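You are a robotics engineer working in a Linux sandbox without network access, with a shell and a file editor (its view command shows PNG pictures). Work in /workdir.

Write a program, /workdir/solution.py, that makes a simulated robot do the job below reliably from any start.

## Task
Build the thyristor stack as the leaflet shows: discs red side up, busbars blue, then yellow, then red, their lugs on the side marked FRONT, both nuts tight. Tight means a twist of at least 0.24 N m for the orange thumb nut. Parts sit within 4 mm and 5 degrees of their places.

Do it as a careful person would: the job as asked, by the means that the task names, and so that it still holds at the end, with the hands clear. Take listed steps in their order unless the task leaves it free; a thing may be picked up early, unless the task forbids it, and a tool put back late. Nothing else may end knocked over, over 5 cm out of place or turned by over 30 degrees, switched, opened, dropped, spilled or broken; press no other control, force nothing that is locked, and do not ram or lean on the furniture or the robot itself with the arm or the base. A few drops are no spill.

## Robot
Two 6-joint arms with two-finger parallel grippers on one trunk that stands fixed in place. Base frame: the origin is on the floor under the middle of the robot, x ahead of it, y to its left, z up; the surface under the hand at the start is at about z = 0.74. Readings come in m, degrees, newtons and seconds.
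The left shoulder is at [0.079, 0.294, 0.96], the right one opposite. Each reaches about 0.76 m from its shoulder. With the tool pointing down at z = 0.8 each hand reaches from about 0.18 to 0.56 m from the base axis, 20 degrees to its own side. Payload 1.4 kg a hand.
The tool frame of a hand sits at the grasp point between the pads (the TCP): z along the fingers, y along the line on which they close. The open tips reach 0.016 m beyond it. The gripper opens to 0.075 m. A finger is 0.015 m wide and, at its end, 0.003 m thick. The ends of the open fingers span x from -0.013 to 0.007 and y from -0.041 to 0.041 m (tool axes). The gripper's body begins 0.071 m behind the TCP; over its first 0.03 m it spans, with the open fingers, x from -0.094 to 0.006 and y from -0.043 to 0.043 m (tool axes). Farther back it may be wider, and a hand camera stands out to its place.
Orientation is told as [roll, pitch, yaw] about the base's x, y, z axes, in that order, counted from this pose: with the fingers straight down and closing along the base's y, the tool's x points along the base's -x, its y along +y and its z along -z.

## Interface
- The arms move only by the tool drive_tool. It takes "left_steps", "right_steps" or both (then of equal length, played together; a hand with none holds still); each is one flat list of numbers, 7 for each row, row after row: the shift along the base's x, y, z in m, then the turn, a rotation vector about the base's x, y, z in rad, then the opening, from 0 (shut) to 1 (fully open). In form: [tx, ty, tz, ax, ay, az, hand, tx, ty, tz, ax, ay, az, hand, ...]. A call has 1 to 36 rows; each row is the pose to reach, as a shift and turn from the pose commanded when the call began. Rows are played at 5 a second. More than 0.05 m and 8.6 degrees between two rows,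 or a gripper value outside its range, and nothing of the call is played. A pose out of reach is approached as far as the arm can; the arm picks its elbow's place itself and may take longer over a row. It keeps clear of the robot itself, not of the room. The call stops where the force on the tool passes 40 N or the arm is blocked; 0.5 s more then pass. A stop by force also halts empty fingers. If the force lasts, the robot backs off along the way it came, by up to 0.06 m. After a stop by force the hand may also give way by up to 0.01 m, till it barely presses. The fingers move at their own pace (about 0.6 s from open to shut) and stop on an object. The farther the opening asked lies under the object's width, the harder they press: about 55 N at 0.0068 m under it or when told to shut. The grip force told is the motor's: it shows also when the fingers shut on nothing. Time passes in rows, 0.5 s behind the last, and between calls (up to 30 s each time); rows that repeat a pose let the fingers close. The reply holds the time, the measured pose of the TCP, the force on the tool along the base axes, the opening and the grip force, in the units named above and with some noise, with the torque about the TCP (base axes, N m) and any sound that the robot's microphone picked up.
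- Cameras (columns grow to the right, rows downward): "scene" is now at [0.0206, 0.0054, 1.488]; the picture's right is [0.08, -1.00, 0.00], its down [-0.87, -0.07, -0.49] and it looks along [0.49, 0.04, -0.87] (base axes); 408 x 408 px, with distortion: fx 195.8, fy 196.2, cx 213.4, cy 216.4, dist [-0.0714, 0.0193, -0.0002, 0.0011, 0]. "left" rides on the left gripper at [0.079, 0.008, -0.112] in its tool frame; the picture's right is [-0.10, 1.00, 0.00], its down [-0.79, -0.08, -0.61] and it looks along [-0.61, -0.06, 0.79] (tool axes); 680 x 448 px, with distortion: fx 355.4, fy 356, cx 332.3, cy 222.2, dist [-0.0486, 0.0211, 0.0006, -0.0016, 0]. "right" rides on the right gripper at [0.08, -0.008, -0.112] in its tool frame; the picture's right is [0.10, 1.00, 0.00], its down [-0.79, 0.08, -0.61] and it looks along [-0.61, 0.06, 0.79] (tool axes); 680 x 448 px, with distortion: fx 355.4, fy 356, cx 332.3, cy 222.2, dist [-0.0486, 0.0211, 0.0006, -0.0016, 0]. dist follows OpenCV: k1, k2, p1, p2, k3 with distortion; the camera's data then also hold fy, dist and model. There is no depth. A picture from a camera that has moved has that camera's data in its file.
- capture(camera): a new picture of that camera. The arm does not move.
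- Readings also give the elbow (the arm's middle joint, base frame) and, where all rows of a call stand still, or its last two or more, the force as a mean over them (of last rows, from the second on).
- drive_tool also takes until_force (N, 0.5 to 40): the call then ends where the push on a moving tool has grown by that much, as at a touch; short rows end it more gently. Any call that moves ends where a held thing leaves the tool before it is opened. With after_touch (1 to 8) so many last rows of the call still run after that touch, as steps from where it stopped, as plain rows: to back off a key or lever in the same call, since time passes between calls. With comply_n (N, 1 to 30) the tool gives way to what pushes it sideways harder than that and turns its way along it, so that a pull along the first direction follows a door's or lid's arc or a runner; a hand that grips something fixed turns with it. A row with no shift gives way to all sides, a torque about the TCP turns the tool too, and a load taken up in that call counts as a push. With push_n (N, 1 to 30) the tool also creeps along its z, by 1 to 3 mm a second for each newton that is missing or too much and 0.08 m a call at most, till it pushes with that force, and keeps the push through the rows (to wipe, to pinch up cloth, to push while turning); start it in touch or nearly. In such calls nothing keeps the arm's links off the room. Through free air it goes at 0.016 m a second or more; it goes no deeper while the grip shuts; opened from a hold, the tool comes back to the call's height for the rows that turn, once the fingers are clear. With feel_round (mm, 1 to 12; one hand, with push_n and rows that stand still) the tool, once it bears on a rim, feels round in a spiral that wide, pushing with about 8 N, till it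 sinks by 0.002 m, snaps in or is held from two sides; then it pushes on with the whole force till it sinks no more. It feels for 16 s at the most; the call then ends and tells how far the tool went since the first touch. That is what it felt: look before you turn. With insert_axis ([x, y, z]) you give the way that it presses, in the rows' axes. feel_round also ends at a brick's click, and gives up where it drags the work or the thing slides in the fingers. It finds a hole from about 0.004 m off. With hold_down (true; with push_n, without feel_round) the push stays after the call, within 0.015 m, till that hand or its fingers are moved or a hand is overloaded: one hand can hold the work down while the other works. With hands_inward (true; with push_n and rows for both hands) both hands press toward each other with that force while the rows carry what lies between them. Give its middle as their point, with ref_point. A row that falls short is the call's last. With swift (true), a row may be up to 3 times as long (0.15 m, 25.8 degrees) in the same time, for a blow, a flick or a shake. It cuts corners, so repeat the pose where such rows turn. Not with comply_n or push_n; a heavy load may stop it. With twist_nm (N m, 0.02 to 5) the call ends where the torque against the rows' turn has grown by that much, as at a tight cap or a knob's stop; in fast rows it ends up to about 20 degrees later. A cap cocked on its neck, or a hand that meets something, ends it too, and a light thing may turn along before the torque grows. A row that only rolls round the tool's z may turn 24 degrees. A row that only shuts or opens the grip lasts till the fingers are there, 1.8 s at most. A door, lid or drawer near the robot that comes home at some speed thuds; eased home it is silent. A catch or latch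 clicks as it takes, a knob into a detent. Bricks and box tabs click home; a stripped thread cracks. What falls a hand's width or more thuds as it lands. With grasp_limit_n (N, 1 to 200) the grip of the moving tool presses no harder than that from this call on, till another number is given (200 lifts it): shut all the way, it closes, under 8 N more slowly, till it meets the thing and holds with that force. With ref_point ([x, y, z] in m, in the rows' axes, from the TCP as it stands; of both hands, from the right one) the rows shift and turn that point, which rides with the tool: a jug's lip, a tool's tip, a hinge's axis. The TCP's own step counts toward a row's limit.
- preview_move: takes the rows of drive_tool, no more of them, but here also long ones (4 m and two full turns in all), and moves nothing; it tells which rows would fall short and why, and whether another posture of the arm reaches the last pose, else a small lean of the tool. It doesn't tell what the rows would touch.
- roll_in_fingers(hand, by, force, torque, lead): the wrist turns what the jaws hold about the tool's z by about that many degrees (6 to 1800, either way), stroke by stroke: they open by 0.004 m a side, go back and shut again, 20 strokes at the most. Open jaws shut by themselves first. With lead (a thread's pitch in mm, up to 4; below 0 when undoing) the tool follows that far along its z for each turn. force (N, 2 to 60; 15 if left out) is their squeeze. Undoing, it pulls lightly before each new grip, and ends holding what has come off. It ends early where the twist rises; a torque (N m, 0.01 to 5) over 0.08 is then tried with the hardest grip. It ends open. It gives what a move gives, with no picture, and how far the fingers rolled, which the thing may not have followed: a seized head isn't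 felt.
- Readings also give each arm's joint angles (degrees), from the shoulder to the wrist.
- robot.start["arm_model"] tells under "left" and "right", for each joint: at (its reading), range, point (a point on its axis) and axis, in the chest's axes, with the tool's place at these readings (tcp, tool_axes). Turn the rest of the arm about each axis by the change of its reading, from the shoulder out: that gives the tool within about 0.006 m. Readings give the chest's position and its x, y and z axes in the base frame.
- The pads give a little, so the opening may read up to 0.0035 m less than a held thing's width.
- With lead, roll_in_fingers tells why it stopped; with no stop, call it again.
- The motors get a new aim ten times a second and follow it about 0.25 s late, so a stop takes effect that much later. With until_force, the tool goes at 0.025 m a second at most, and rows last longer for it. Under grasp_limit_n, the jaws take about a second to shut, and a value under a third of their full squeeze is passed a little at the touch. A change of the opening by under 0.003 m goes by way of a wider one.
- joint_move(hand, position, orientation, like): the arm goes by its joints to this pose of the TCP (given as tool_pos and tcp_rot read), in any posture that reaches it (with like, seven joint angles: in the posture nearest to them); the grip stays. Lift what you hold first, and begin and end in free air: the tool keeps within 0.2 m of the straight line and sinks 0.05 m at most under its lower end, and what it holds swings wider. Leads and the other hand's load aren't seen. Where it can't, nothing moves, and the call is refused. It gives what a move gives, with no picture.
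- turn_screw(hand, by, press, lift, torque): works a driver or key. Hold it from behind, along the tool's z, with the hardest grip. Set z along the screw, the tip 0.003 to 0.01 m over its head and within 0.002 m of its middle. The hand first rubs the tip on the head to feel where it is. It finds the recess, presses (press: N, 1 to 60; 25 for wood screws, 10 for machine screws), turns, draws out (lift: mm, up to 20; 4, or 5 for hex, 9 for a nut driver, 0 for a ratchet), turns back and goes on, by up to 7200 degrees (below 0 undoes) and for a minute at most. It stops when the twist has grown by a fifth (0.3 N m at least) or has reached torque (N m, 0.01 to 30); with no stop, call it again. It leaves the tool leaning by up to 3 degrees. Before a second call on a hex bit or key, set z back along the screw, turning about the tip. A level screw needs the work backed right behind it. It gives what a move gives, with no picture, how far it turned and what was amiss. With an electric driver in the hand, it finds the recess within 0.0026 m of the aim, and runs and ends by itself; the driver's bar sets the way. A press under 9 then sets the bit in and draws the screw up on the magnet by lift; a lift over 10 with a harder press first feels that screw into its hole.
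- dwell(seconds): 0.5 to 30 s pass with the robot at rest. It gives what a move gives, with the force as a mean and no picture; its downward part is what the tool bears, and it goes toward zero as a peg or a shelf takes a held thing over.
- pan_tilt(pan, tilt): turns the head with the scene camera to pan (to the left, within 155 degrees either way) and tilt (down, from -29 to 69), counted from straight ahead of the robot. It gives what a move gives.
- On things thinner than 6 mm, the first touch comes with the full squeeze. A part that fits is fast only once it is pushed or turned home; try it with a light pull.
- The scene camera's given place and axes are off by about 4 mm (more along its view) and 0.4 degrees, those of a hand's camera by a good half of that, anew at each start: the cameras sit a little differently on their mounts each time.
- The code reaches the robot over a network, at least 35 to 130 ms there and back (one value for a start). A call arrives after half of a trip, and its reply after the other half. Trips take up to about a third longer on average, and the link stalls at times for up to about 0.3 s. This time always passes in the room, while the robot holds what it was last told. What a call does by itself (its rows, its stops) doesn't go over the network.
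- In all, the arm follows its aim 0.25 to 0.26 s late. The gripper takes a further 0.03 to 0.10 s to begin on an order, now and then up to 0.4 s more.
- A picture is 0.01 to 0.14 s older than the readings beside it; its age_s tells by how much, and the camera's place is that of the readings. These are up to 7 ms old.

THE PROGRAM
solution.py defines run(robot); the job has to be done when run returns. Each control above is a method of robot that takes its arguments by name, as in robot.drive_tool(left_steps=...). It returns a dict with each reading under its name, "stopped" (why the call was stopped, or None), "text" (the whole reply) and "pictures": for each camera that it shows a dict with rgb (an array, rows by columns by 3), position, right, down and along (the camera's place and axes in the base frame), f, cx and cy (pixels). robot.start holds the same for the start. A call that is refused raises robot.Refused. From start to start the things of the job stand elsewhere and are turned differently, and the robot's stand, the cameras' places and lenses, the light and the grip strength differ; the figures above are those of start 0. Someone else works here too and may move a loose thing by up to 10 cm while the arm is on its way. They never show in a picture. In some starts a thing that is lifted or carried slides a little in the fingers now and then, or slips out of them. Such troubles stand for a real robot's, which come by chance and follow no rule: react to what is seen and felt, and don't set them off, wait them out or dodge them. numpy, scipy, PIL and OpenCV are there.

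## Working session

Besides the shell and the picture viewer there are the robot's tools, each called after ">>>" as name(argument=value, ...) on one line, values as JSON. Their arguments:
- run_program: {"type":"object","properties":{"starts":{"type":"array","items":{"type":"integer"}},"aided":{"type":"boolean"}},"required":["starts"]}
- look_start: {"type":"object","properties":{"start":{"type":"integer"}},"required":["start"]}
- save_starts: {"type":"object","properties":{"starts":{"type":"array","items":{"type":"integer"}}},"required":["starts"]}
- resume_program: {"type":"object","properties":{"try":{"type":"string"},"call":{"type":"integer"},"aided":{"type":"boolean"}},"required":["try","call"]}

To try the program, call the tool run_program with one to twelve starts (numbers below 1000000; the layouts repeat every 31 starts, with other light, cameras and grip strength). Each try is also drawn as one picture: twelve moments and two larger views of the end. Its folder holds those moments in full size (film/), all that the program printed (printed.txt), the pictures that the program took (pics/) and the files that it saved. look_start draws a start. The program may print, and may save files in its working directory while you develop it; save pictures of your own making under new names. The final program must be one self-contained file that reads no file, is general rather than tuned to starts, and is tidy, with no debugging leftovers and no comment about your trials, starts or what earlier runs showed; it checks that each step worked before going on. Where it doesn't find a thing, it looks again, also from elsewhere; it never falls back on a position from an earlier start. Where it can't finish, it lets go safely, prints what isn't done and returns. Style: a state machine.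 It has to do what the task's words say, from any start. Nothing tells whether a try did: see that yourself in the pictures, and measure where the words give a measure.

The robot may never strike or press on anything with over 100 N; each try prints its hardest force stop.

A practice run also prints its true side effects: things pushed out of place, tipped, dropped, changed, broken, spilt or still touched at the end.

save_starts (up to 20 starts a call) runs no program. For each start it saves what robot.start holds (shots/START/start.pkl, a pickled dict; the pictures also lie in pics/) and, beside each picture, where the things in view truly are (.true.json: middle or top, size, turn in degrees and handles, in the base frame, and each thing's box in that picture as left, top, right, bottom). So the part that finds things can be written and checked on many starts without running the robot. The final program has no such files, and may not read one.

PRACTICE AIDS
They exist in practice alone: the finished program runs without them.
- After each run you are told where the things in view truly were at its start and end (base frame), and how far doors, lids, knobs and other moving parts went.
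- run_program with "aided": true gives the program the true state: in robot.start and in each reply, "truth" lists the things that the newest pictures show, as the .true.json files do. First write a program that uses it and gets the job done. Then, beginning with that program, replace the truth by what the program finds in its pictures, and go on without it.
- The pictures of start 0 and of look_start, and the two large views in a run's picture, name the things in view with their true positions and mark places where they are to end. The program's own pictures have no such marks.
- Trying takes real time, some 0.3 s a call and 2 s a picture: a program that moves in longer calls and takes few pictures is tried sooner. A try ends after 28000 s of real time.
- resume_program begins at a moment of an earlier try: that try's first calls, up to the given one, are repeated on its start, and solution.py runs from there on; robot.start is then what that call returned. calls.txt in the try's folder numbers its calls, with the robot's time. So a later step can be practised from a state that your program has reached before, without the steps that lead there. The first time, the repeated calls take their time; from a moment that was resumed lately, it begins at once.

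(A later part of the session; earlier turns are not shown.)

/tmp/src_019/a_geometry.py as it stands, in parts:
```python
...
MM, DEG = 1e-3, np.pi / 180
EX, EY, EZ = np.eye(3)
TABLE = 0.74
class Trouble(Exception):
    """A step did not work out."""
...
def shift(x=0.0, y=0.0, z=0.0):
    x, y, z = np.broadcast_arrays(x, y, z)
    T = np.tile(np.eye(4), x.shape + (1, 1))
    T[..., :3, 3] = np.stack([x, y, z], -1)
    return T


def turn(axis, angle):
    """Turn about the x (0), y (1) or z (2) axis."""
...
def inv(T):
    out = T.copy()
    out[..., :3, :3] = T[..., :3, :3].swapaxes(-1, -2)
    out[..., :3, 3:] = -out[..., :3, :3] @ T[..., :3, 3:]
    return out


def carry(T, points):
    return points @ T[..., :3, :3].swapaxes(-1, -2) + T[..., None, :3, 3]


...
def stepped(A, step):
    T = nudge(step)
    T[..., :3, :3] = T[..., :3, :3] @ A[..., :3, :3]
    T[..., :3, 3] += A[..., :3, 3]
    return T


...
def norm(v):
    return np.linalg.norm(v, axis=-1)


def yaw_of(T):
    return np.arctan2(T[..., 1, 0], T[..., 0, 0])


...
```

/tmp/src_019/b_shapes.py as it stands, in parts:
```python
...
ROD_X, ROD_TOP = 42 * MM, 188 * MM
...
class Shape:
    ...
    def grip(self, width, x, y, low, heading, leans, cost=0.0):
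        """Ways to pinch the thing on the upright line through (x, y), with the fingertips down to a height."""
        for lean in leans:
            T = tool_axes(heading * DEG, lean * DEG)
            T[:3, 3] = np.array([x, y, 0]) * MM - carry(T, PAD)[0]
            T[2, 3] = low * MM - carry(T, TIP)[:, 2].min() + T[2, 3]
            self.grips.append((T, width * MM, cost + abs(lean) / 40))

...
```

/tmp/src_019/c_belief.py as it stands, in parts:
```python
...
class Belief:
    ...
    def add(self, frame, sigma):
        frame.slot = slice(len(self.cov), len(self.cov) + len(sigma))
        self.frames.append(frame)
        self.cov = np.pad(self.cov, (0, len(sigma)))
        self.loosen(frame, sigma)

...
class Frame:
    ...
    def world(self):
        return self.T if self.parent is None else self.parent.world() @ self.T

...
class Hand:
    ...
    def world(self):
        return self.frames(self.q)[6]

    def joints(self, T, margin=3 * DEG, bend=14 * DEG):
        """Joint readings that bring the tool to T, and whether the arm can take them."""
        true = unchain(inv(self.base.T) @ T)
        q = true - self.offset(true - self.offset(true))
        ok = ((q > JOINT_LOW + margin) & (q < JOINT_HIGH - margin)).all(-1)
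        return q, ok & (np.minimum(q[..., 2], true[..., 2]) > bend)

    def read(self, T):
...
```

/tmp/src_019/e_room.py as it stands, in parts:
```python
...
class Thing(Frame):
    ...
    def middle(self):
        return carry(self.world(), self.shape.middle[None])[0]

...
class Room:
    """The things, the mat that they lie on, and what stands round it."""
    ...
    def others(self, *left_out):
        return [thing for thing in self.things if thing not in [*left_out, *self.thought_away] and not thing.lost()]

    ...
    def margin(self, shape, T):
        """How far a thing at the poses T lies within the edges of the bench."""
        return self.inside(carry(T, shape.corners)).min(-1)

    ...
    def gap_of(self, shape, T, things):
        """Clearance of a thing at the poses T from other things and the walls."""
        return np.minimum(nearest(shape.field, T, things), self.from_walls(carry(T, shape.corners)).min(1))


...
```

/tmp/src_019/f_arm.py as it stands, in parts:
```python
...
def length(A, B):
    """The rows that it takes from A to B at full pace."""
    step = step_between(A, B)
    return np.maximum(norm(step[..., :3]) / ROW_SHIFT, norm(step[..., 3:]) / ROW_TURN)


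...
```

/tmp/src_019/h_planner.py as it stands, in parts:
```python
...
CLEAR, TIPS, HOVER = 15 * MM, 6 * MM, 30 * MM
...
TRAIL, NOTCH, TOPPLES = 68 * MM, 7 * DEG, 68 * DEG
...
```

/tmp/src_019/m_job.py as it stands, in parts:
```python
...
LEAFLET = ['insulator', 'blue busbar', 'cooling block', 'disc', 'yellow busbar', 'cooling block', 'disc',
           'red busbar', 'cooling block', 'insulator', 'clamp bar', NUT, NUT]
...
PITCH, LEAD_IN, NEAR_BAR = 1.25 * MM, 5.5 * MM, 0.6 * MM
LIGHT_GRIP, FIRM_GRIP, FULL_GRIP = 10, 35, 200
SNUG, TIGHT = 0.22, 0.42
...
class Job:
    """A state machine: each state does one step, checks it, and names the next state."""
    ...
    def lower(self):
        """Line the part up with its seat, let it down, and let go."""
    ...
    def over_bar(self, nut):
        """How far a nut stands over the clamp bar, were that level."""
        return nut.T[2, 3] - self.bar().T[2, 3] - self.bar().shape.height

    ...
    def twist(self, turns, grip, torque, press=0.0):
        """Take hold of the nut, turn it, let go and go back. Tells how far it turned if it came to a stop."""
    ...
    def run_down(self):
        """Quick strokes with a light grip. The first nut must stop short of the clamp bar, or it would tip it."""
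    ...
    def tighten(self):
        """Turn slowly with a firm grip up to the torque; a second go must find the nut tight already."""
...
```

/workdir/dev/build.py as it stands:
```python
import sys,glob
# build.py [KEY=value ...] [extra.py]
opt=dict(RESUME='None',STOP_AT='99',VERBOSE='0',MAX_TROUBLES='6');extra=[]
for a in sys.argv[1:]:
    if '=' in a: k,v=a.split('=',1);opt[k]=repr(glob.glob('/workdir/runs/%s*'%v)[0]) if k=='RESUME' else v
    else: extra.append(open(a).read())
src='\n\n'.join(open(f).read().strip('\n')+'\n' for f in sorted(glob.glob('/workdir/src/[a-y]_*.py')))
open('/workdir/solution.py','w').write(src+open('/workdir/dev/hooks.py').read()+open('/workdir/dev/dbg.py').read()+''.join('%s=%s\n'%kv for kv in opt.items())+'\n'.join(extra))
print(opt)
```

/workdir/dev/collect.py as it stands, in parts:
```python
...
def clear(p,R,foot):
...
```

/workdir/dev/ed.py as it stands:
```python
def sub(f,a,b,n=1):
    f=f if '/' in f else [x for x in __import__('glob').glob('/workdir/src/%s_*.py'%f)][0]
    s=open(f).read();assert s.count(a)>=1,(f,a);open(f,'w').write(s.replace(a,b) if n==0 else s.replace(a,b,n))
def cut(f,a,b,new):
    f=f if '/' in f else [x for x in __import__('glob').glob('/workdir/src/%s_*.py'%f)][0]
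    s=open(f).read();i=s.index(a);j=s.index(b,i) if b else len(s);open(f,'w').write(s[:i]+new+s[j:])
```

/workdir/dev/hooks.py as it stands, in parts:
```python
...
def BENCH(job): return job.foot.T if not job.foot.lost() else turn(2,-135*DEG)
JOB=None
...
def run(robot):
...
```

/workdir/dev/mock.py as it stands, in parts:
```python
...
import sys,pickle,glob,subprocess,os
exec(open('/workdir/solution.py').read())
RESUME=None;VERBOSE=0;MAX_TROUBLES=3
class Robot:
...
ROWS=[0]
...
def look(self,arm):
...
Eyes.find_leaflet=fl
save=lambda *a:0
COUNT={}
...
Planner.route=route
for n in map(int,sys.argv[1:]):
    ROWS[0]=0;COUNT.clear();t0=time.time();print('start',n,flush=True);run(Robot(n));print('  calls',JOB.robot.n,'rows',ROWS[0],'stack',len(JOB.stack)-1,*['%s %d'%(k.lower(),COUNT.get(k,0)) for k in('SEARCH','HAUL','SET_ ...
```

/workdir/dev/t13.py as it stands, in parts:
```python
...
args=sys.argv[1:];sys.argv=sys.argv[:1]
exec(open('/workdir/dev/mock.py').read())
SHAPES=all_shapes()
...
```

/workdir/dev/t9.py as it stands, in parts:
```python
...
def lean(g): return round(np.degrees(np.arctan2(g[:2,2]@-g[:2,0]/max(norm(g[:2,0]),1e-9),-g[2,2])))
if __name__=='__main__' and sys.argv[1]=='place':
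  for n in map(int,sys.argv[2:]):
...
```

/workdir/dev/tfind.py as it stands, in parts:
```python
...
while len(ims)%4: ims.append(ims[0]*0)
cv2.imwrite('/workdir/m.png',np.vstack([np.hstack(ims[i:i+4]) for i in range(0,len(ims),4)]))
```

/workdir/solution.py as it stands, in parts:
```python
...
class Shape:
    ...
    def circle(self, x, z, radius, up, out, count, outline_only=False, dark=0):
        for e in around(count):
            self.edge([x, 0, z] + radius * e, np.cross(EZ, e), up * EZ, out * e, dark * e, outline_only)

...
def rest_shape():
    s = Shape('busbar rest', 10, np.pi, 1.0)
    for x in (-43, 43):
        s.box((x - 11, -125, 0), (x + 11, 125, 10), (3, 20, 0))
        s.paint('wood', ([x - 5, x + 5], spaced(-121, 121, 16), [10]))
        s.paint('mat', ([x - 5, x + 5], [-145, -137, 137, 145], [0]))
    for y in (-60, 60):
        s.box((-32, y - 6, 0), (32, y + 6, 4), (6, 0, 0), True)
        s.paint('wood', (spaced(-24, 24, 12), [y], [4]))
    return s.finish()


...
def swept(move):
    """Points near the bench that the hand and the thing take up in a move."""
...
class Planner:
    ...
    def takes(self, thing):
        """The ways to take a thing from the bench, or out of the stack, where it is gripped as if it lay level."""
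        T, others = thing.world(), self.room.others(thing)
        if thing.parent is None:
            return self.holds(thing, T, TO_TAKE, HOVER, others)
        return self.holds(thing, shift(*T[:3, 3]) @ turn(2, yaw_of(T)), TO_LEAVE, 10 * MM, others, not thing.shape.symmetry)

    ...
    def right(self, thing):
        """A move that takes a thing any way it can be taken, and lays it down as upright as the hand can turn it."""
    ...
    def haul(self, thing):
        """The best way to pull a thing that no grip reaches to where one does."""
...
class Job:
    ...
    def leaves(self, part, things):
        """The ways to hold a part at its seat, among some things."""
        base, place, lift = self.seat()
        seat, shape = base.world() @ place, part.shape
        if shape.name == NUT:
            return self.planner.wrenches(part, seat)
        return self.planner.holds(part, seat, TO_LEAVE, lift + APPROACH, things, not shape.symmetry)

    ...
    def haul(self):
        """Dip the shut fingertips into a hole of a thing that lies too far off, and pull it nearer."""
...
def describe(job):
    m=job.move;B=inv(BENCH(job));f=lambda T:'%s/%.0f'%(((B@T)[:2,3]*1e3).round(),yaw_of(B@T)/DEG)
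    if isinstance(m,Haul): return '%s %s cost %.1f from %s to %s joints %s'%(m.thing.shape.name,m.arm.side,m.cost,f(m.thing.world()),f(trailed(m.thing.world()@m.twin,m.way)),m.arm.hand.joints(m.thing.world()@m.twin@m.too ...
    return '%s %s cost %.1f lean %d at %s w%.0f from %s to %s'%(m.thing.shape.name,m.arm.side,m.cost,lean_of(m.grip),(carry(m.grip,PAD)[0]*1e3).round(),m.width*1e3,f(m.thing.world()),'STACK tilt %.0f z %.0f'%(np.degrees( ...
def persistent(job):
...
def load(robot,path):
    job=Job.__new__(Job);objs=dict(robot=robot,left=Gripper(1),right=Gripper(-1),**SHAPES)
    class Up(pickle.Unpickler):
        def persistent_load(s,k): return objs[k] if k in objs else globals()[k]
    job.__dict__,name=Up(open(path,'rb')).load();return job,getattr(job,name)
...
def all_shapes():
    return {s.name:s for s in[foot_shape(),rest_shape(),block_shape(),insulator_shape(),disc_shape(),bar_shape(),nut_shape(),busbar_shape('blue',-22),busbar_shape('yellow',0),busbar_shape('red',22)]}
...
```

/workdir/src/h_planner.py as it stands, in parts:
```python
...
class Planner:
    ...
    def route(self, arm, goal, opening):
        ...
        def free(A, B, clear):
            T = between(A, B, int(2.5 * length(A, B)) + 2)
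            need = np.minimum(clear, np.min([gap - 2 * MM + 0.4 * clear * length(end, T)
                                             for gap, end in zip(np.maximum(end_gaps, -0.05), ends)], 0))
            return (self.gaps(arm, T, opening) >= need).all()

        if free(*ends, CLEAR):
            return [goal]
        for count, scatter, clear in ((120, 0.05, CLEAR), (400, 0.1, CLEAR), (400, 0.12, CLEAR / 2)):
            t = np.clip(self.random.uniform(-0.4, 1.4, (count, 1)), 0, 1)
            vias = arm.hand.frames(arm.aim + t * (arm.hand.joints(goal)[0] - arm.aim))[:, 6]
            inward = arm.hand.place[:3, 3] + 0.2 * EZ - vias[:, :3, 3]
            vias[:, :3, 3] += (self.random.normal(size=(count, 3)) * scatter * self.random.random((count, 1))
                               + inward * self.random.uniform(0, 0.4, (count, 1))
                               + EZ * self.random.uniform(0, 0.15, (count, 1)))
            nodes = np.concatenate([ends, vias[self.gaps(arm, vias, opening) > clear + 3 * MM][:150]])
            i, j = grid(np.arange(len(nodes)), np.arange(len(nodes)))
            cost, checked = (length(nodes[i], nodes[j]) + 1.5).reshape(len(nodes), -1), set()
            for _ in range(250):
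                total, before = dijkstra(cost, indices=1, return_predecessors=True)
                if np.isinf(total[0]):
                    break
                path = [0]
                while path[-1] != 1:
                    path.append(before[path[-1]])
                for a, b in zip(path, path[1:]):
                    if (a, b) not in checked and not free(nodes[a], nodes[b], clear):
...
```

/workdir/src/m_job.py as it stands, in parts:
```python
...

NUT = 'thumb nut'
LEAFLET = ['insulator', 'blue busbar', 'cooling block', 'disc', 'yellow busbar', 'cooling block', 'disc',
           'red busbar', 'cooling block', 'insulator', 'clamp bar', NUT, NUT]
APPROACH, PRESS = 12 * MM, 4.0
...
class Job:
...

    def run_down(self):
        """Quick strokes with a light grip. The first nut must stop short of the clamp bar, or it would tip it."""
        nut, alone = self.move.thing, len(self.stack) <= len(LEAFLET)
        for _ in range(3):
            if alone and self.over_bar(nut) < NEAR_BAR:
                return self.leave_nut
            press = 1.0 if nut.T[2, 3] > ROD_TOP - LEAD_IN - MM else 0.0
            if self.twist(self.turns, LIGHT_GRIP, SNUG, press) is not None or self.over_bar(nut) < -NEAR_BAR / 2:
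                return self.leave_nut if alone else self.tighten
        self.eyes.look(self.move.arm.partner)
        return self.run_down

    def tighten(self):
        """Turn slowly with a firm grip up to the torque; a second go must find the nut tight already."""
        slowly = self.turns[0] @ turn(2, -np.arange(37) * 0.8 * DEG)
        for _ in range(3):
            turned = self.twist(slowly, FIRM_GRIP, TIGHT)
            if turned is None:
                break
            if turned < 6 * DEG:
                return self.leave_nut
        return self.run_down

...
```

```bash
cd /workdir; cat > /tmp/e.py <<'EOF'
exec(open('/workdir/dev/ed.py').read())
cut('m',"    def run_down(self):","    def tighten(self):",'''    def run_down(self):
        """Quick strokes with a light grip. The first nut must stop short of the clamp bar, or it would tip it."""
        nut, alone = self.move.thing, len(self.stack) <= len(LEAFLET)
        for _ in range(3):
            if alone and self.over_bar(nut) < NEAR_BAR:
                return self.leave_nut
            press = 1.0 if nut.T[2, 3] > ROD_TOP - LEAD_IN - MM else 0.0
            if self.twist(self.turns, LIGHT_GRIP, SNUG, press) is not None:
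                return self.leave_nut if alone else self.tighten
        self.eyes.look(self.move.arm.partner)
        return self.tighten if self.over_bar(nut) < -NEAR_BAR / 2 and not alone else self.run_down

''')
EOF
python3 /tmp/e.py
cat > dev/mockdrop.py <<'EOF'
# planner stress test: every part is dropped once and comes to lie any way.  mockdrop.py seed start...
src=open('/workdir/dev/mock.py').read();seed=int(__import__('sys').argv.pop(1))
exec(src[:src.index('for n in map(int,sys.argv[1:]):')])
MAX_TROUBLES=200;RNG=np.random.default_rng(seed)
_tp=truth_pose
truth_pose=lambda t:t['T'] if 'T' in t else _tp(t)
STABLE={'insulator':[0,90],'disc':[0,180,95],'cooling block':[0,180,90],'clamp bar':[0,90],'thumb nut':[0,180,38],'busbar':[0,-161,90]}
def stable(name): return STABLE['busbar' if 'busbar' in name else name]
def ground(shape,T):
    T=T.copy();T[2,3]+=TABLE-carry(T,shape.corners)[:,2].min();return T
def fallen(thing,at):
    room=JOB.room;sh=thing.shape;others=room.others(thing);kind=RNG.random();rolls=stable(sh.name)
    roll=0 if kind<.45 else RNG.choice(rolls[1:]) if kind<.75 else RNG.choice(rolls[:2])%180*0
    for k in range(3000):
        T=turn(2,RNG.uniform(-3.2,3.2))@turn(0,roll*DEG);lean=kind>=.75 and k<2000
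        if lean: T=turn(2,RNG.uniform(-3.2,3.2))@turn(0,RNG.uniform(8,30)*DEG)@T
        T[:2,3]=at[:2]-carry(T,sh.middle[None])[0,:2]+RNG.normal(size=2)*(.015+k*3e-5);T=ground(sh,T)
        g=room.gap_of(sh,T[None],others)[0]
        if room.margin(sh,T)>0 and g>0 and (g<2e-3 or not lean): return T,'roll %d lean %d gap %.0f'%(roll,lean,g*1e3)
def topple(thing,T):
    if T[2,2]>np.cos(TOPPLES): roll=0
    else: roll=min(stable(thing.shape.name)[1:],key=lambda r:abs(np.cos(r*DEG)-T[2,2]))
    if roll: return ground(thing.shape,T) if abs(np.cos(roll*DEG)-T[2,2])<.1 else ground(thing.shape,shift(*T[:3,3])@turn(2,yaw_of(T))@turn(0,roll*DEG))
    ax=np.cross(T[:3,2],EZ);U_=stepped(T,np.r_[0,0,0,ax/max(norm(ax),1e-9)*np.arccos(min(T[2,2],1))])
    U_[:2,3]+=(carry(T,thing.shape.middle[None])-carry(U_,thing.shape.middle[None]))[0,:2];return ground(thing.shape,U_)
_lose=Room.lose;NEXT={}
def lose(self,thing):
    T=NEXT.pop(thing,None)
    if T is None: T=topple(thing,thing.world()) if JOB.move and JOB.move.thing is thing and getattr(JOB.move,'hold',1) is None else thing.world()
    JOB.robot.r.tr.append(dict(name=thing.shape.name,T=T));_lose(self,thing)
Room.lose=lose
_travel=Job.travel;DROPPED=set();EVENTS=[]
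def travel(self,arm,goal,opening=None):
    if arm.held and arm.held not in DROPPED and RNG.random()<.7:
        th=arm.held;DROPPED.add(th);a,b=th.middle(),(goal@th.T)[:3,3];t=RNG.random()**2
        NEXT[th],how=fallen(th,a+t*(b-a));arm.opening=0;B=inv(BENCH(JOB))
        EVENTS.append('%s %s at %s'%(th.shape.name,how,((B@NEXT[th])[:2,3]*1e3).round()));log(self,'DROP',EVENTS[-1])
        raise Trouble('slipped')
    _travel(self,arm,goal,opening)
Job.travel=travel
_react=Job.react;TR=[]
def react(self,t):
    if str(t)!='slipped': TR.append(str(t))
    self.failures+=1;self.planner.whim=min(self.failures,3);return self.recover if self.failures<=5 else None
Job.react=react
_log=log
def log(job,*a):
    if a[0]=='TROUBLE' and len(sys.argv)>2: return
    if a[0] in('BRING','LOWER','CHECK','CHOOSE','RUN_DOWN','RECOVER','AFTER_DROP','SET_ASIDE') and len(sys.argv)==2: return
    _log(job,*a)
Job.reach_nut=lambda self:(self.to_turn.clear(),self.choose)[1]
for n in map(int,sys.argv[1:]):
    RNG=np.random.default_rng(seed*100+n);ROWS[0]=0;COUNT.clear();EVENTS.clear();TR.clear();t0=time.time();run(Robot(n))
    print('start',n,'calls',JOB.robot.n,'stack',len(JOB.stack)-1,'drops',len(EVENTS),*['%s %d'%(k.lower(),COUNT.get(k,0)) for k in('SEARCH','HAUL','SET_ASIDE')],'%.0fs'%(time.time()-t0),set(TR) or '',EVENTS[-1] if len(JOB.stack)<14 else '',flush=True)
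EOF
python3 dev/build.py; cd /tmp/mk; (timeout 500 python3 /workdir/dev/mockdrop.py 1 2 4 6 8 10 12 14 16 > a.txt 2>&1 &) ; timeout 500 python3 /workdir/dev/mockdrop.py 1 1 3 5 7 9 11 13 15 > b.txt 2>&1; sleep 5; cat a.txt b.txt | cut -c1-250
```

```text
{'RESUME': 'None', 'STOP_AT': '99', 'VERBOSE': '0', 'MAX_TROUBLES': '6'}
start 2 calls 378 stack 8 drops 7 search 20 haul 2 set_aside 6 41s {'no way was found to bring the cooling block to the stack'} red busbar roll 0 lean 1 gap 2 at [170.  38.]
start 4 calls 349 stack 7 drops 5 search 17 haul 0 set_aside 8 27s {'no way was found to bring the red busbar to the stack'} red busbar roll 90 lean 0 gap 20 at [  71. -210.]
   route fails: held None ends [[-105.36 -408.    280.  ]
 [ -62.43 -166.41  271.97]] gaps [-4.04 20.  ] q [[-25.01  -9.42  89.28  77.29   4.21 -24.68]
 [-34.1   39.92  30.73  82.96 -31.71  50.24]] apart [-4.04 64.63] partner [ -54.3  -224.72   59.42]
start 6 calls 492 stack 5 drops 5 search 19 haul 17 set_aside 8 67s {'the left arm finds no free way', 'no way was found to bring the cooling block to the stack'} cooling block roll 90 lean 0 gap 2 at [-88. -78.]
start 8 calls 287 stack 4 drops 6 search 24 haul 1 set_aside 4 30s {'no way was found to bring the yellow busbar to the stack'} yellow busbar roll 90 lean 0 gap 15 at [87. -2.]
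start 10 calls 681 stack 12 drops 11 search 45 haul 1 set_aside 17 106s {'the blue busbar is not found', 'no way was found to bring the thumb nut to the stack'} thumb nut roll 0 lean 0 gap 20 at [-55. 113.]
start 12 calls 230 stack 4 drops 5 search 17 haul 0 set_aside 6 20s {'no way was found to bring the yellow busbar to the stack'} yellow busbar roll -161 lean 0 gap 2 at [172. -36.]
start 14 calls 61 stack 1 drops 1 search 7 haul 0 set_aside 0 7s {'no way was found to bring the blue busbar to the stack'} blue busbar roll 90 lean 0 gap 12 at [134. -98.]
start 16 calls 399 stack 8 drops 6 search 19 haul 1 set_aside 9 48s {'no way was found to bring the cooling block to the stack'} cooling block roll 0 lean 1 gap 2 at [ -43. -138.]
   route fails: held insulator ends [[ 17.99 -63.58  69.71]
 [196.5  110.89  64.7 ]] gaps [16.37 20.  ] q [[ 33.94  45.79  69.22  28.52  21.47 -82.99]
 [-10.53  37.45 112.25 -12.14  39.5  109.33]] apart [303.75 542.3 ] partner [ -68.59 -470.23  280.  ]
   route fails: held insulator ends [[ 17.99 -63.58 109.71]
 [196.5  110.89  64.7 ]] gaps [20. 20.] q [[ 33.94  42.34  65.59  35.6   21.47 -82.99]
 [-10.53  37.45 112.25 -12.14  39.5  109.33]] apart [289.33 542.3 ] partner [ -68.59 -470.23  280.  ]
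   route fails: held insulator ends [[ 17.99 -63.58 149.71]
 [196.5  110.89  64.7 ]] gaps [20. 20.] q [[ 33.94  39.97  60.27  43.29  21.47 -82.99]
 [-10.53  37.45 112.25 -12.14  39.5  109.33]] apart [278.52 542.3 ] partner [ -68.59 -470.23  280.  ]
   route fails: held insulator ends [[ 17.99 -63.58 189.71]
 [196.5  110.89  64.7 ]] gaps [20. 20.] q [[ 33.94  38.88  52.95  51.7   21.47 -82.99]
 [-10.53  37.45 112.25 -12.14  39.5  109.33]] apart [268.38 542.3 ] partner [ -68.59 -470.23  280.  ]
start 1 calls 104 stack 0 drops 2 search 12 haul 0 set_aside 8 60s {'the right arm finds no free way'} insulator roll 90 lean 0 gap 6 at [ 11. -74.]
start 3 calls 394 stack 7 drops 8 search 27 haul 0 set_aside 10 57s {'no way was found to bring the red busbar to the stack'} red busbar roll -161 lean 0 gap 2 at [90. 49.]
start 5 calls 363 stack 7 drops 7 search 23 haul 1 set_aside 5 28s {'no way was found to bring the red busbar to the stack'} red busbar roll 90 lean 0 gap 7 at [89. 52.]
start 7 calls 336 stack 7 drops 6 search 20 haul 0 set_aside 4 28s {'no way was found to bring the red busbar to the stack'} red busbar roll 90 lean 0 gap 3 at [173.  82.]
start 9 calls 449 stack 9 drops 9 search 26 haul 1 set_aside 11 58s {'no way was found to bring the insulator to the stack'} insulator roll 0 lean 1 gap 2 at [-48. -60.]
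start 11 calls 317 stack 7 drops 5 search 22 haul 0 set_aside 5 32s {'no way was found to bring the red busbar to the stack'} red busbar roll 90 lean 0 gap 3 at [100.  37.]
   route fails: held cooling block ends [[-121.64 -192.31   61.18]
 [ 238.11  378.96   49.68]] gaps [20. 20.] q [[ 50.27  77.    16.24  29.37  -6.42   6.7 ]
 [-17.31  58.07  56.6    8.74  11.26 -11.9 ]] apart [158.01 609.84] partner [ -68.59 -470.23  280.  ]
start 13 calls 590 stack 12 drops 10 search 27 haul 3 set_aside 11 69s {'the right arm finds no free way', 'no way was found to bring the thumb nut to the stack'} thumb nut roll 38 lean 0 gap 20 at [-115.   72.]
start 15 calls 624 stack 12 drops 11 search 32 haul 4 set_aside 12 118s {'no way was found to bring the thumb nut to the stack'} thumb nut roll 180 lean 0 gap 20 at [ 11. 129.]
```

```bash
cd /workdir; cat > /tmp/e.py <<'EOF'
exec(open('/workdir/dev/ed.py').read())
sub('h',"""        for count, scatter, clear in ((120, 0.05, CLEAR), (400, 0.1, CLEAR), (400, 0.12, CLEAR / 2)):""",
"""        for count, scatter, clear, hops in ((120, 0.05, CLEAR, 0), (400, 0.1, CLEAR, 0.1), (400, 0.12, CLEAR / 2, 0.3)):""")
sub('h',"""            cost, checked = (length(nodes[i], nodes[j]) + 1.5).reshape(len(nodes), -1), set()
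""","""            q, rows = arm.hand.joints(nodes)[0], length(nodes[i], nodes[j])
            cost = np.where(abs(q[i] - q[j]).max(1) < 130 * DEG, 1.5 + rows + hops * rows ** 2, np.inf)
            cost, checked = cost.reshape(len(nodes), -1), set()
""")
sub('/workdir/dev/mockdrop.py',"'busbar':[0,-161,90]","'busbar':[0,-161]")
sub('/workdir/dev/mockdrop.py',"    print('start',n,'calls'","    if len(JOB.stack)<14:\n        JOB.robot.n=n+100*seed;_save(JOB,JOB.choose)\n    print('start',n,'calls'")
sub('/workdir/dev/mock.py',"save=lambda *a:0","_save=save;save=lambda *a:0")
EOF
python3 /tmp/e.py; python3 dev/build.py; cd /tmp/mk; rm -f ck_*; (timeout 570 python3 /workdir/dev/mockdrop.py 1 2 4 6 8 10 12 14 16 > a.txt 2>&1 &) ; timeout 570 python3 /workdir/dev/mockdrop.py 1 1 3 5 7 9 11 13 15 > b.txt 2>&1; sleep 5; cat a.txt b.txt | cut -c1-250
```

```text
{'RESUME': 'None', 'STOP_AT': '99', 'VERBOSE': '0', 'MAX_TROUBLES': '6'}
start 2 calls 102 stack 8 drops 7 search 20 haul 2 set_aside 6 42s {'no way was found to bring the cooling block to the stack'} red busbar roll 0 lean 1 gap 2 at [170.  38.]
start 4 calls 104 stack 10 drops 9 search 27 haul 2 set_aside 11 43s {'no way was found to bring the clamp bar to the stack'} clamp bar roll 90 lean 0 gap 20 at [-127.  -83.]
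start 6 calls 106 stack 10 drops 8 search 26 haul 1 set_aside 9 43s {'no way was found to bring the clamp bar to the stack'} clamp bar roll 90 lean 0 gap 20 at [-183.   89.]
start 8 calls 108 stack 4 drops 6 search 25 haul 1 set_aside 4 32s {'no way was found to bring the yellow busbar to the stack'} yellow busbar roll -161 lean 0 gap 2 at [103.   0.]
start 10 calls 110 stack 1 drops 1 search 19 haul 0 set_aside 2 14s {'no way was found to bring the blue busbar to the stack', 'the blue busbar is not found'} blue busbar roll -161 lean 0 gap 4 at [  35. -150.]
start 12 calls 112 stack 5 drops 6 search 32 haul 17 set_aside 13 64s {'no way was found to bring the cooling block to the stack'} insulator roll 90 lean 0 gap 10 at [-69. -93.]
start 14 calls 114 stack 1 drops 1 search 9 haul 0 set_aside 1 8s {'no way was found to bring the blue busbar to the stack'} blue busbar roll -161 lean 0 gap 7 at [ 112. -135.]
start 16 calls 116 stack 8 drops 6 search 19 haul 1 set_aside 9 49s {'no way was found to bring the cooling block to the stack'} cooling block roll 0 lean 1 gap 2 at [ -43. -138.]
The stack is built, and both nuts are tight.
start 1 calls 629 stack 13 drops 9 search 35 haul 2 set_aside 13 76s  
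start 3 calls 103 stack 7 drops 8 search 27 haul 0 set_aside 10 60s {'no way was found to bring the red busbar to the stack'} red busbar roll -161 lean 0 gap 2 at [90. 49.]
start 5 calls 105 stack 7 drops 7 search 24 haul 1 set_aside 5 32s {'no way was found to bring the red busbar to the stack'} red busbar roll -161 lean 0 gap 2 at [ 93. -25.]
start 7 calls 107 stack 7 drops 6 search 21 haul 0 set_aside 4 29s {'no way was found to bring the red busbar to the stack'} red busbar roll -161 lean 0 gap 2 at [118.  74.]
start 9 calls 109 stack 9 drops 9 search 26 haul 1 set_aside 11 56s {'no way was found to bring the insulator to the stack'} insulator roll 0 lean 1 gap 2 at [-48. -60.]
start 11 calls 111 stack 7 drops 5 search 20 haul 0 set_aside 5 31s {'no way was found to bring the red busbar to the stack'} red busbar roll -161 lean 0 gap 2 at [77. 44.]
start 13 calls 113 stack 8 drops 9 search 23 haul 1 set_aside 11 52s {'no way was found to bring the cooling block to the stack'} disc roll 0 lean 0 gap 20 at [ 22. -90.]
start 15 calls 115 stack 12 drops 11 search 32 haul 4 set_aside 12 124s {'no way was found to bring the thumb nut to the stack'} thumb nut roll 180 lean 0 gap 20 at [ 11. 129.]
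```

```bash
cd /workdir; cat > dev/scene.py <<'EOF'
# top views of mock checkpoints: scene.py ck...
import sys
exec(open('/workdir/solution.py').read())
SHAPES=all_shapes()
class R0:
    n=0;truth=[]
def topview(job,moves=()):
    B=inv(BENCH(job));im=np.full((560,620,3),(70,110,70),np.uint8);px=lambda P:np.int32((carry(B,P)[:,:2]*[1e3,-1e3]+[310,290]))
    col={'foot':(120,80,40),'busbar rest':(90,160,210),'cooling block':(200,200,200),'disc':(60,60,220),'insulator':(40,70,120),'clamp bar':(40,160,170),'thumb nut':(0,140,255),'blue busbar':(255,80,0),'yellow busbar':(0,230,230),'red busbar':(0,0,255),'leaflet':(255,255,255)}
    cv2.polylines(im,[cv2.convexHull(px(carry(job.room.mat.T,job.room.mat.shape.corners)))],1,(0,0,0),2)
    for t in sorted(job.room.others()+[job.room.leaflet],key=lambda t:t.middle()[2]):
        for h in t.shape.hulls:
            P=cv2.convexHull(px(carry(t.world(),h)));cv2.fillConvexPoly(im,P,col[t.shape.name]);cv2.polylines(im,[P],1,(0,0,0))
        if t.world()[2,2]<.99: cv2.putText(im,'%.0f'%np.degrees(np.arccos(t.world()[2,2])),tuple(px(t.middle()[None])[0]),0,.5,(255,0,255),2)
    for a in job.arms:
        s=a.hand.place[:3,3];c=tuple(px(s[None])[0])
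        for r in (400,500,600): cv2.circle(im,c,r,(255,255,255) if a.sign>0 else (0,0,0),1)
    for m in moves:
        for p in px(swept(m)): cv2.circle(im,tuple(p),1,(255,255,0),-1)
    return im
if __name__=='__main__':
    ims=[]
    for f in sys.argv[1:]:
        job,_=load(R0(),f);JOB=job;name=LEAFLET[len(job.stack)-1];P=job.planner
        for part in [t for t in job.room.others(*job.stack) if t.shape.name==name]:
            t0=time.time();m=P.right(part);t1=time.time()-t0
            job.room.thought_away=[t for t in job.room.others(part,*job.stack) if t.shape.grips];m2=P.right(part);k=len(P.takes(part));job.room.thought_away=[]
            print(f,name,((inv(BENCH(job))@part.world())[:3,3]*1e3).round(),'tilt %.0f'%np.degrees(np.arccos(min(1,part.T[2,2]))),'takes',len(P.takes(part)),'leaves',len(job.leaves(part,job.room.others(part))),'haul',bool(P.haul(part)),'right',m and '%.0f'%m.cost,'%.1fs'%t1,'| alone: takes',k,'right',m2 and '%.0f'%m2.cost,'detours',job.detours)
        im=topview(job);cv2.putText(im,f[3:6]+' '+name,(5,20),0,.6,(0,255,255),2);ims.append(im)
    while len(ims)%3: ims.append(ims[0]*0)
    cv2.imwrite('/workdir/m.png',np.vstack([np.hstack(ims[i:i+3]) for i in range(0,len(ims),3)]))
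EOF
cd /tmp/mk; rm -f /workdir/m.png; timeout 500 python3 /workdir/dev/scene.py ck_102* ck_104* ck_106* ck_112* ck_116* ck_109* ck_113* ck_115* ck_114*
```

```text
ck_102_choose.pkl cooling block [-90. -81.  14.] tilt 30 takes 0 leaves 50 haul False right None 0.2s | alone: takes 0 right None detours 0
ck_104_choose.pkl clamp bar [-127.  -83.   15.] tilt 90 takes 0 leaves 34 haul False right None 0.0s | alone: takes 0 right None detours 1
ck_106_choose.pkl clamp bar [-183.   89.   15.] tilt 90 takes 0 leaves 46 haul False right None 0.0s | alone: takes 0 right None detours 0
ck_112_choose.pkl cooling block [-121.  -61.   28.] tilt 90 takes 0 leaves 18 haul False right None 0.2s | alone: takes 0 right None detours 17
ck_112_choose.pkl cooling block [-155.  -15.    0.] tilt 0 takes 0 leaves 18 haul True right None 0.2s | alone: takes 0 right None detours 17
ck_116_choose.pkl cooling block [-25.  57.  28.] tilt 90 takes 0 leaves 50 haul False right None 0.1s | alone: takes 0 right None detours 0
ck_109_choose.pkl insulator [-48. -60.   6.] tilt 22 takes 0 leaves 22 haul False right None 0.6s | alone: takes 0 right None detours 0
ck_113_choose.pkl cooling block [154. 340.  22.] tilt nan takes 0 leaves 50 haul False right None 0.2s | alone: takes 0 right None detours 0
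ck_115_choose.pkl thumb nut [ 8. 63.  5.] tilt 38 takes 0 leaves 19 haul False right None 1.8s | alone: takes 0 right None detours 0
ck_114_choose.pkl blue busbar [229. 334.   8.] tilt 161 takes 0 leaves 5 haul False right None 0.0s | alone: takes 0 right None detours 1/workdir/dev/scene.py:28: RuntimeWarning: invalid value encountered in arccos
  print(f,name,((inv(BENCH(job))@part.world())[:3,3]*1e3).round(),'tilt %.0f'%np.degrees(np.arccos(min(1,part.T[2,2]))),'takes',len(P.takes(part)),'leaves',len(job.leaves(part,job.room.others(part))),'haul',bool(P.haul(part)),'right',m and '%.0f'%m.cost,'%.1fs'%t1,'| alone: takes',k,'right',m2 and '%.0f'%m2.cost,'detours',job.detours)
/workdir/dev/scene.py:14: RuntimeWarning: invalid value encountered in arccos
  if t.world()[2,2]<.99: cv2.putText(im,'%.0f'%np.degrees(np.arccos(t.world()[2,2])),tuple(px(t.middle()[None])[0]),0,.5,(255,0,255),2)
```

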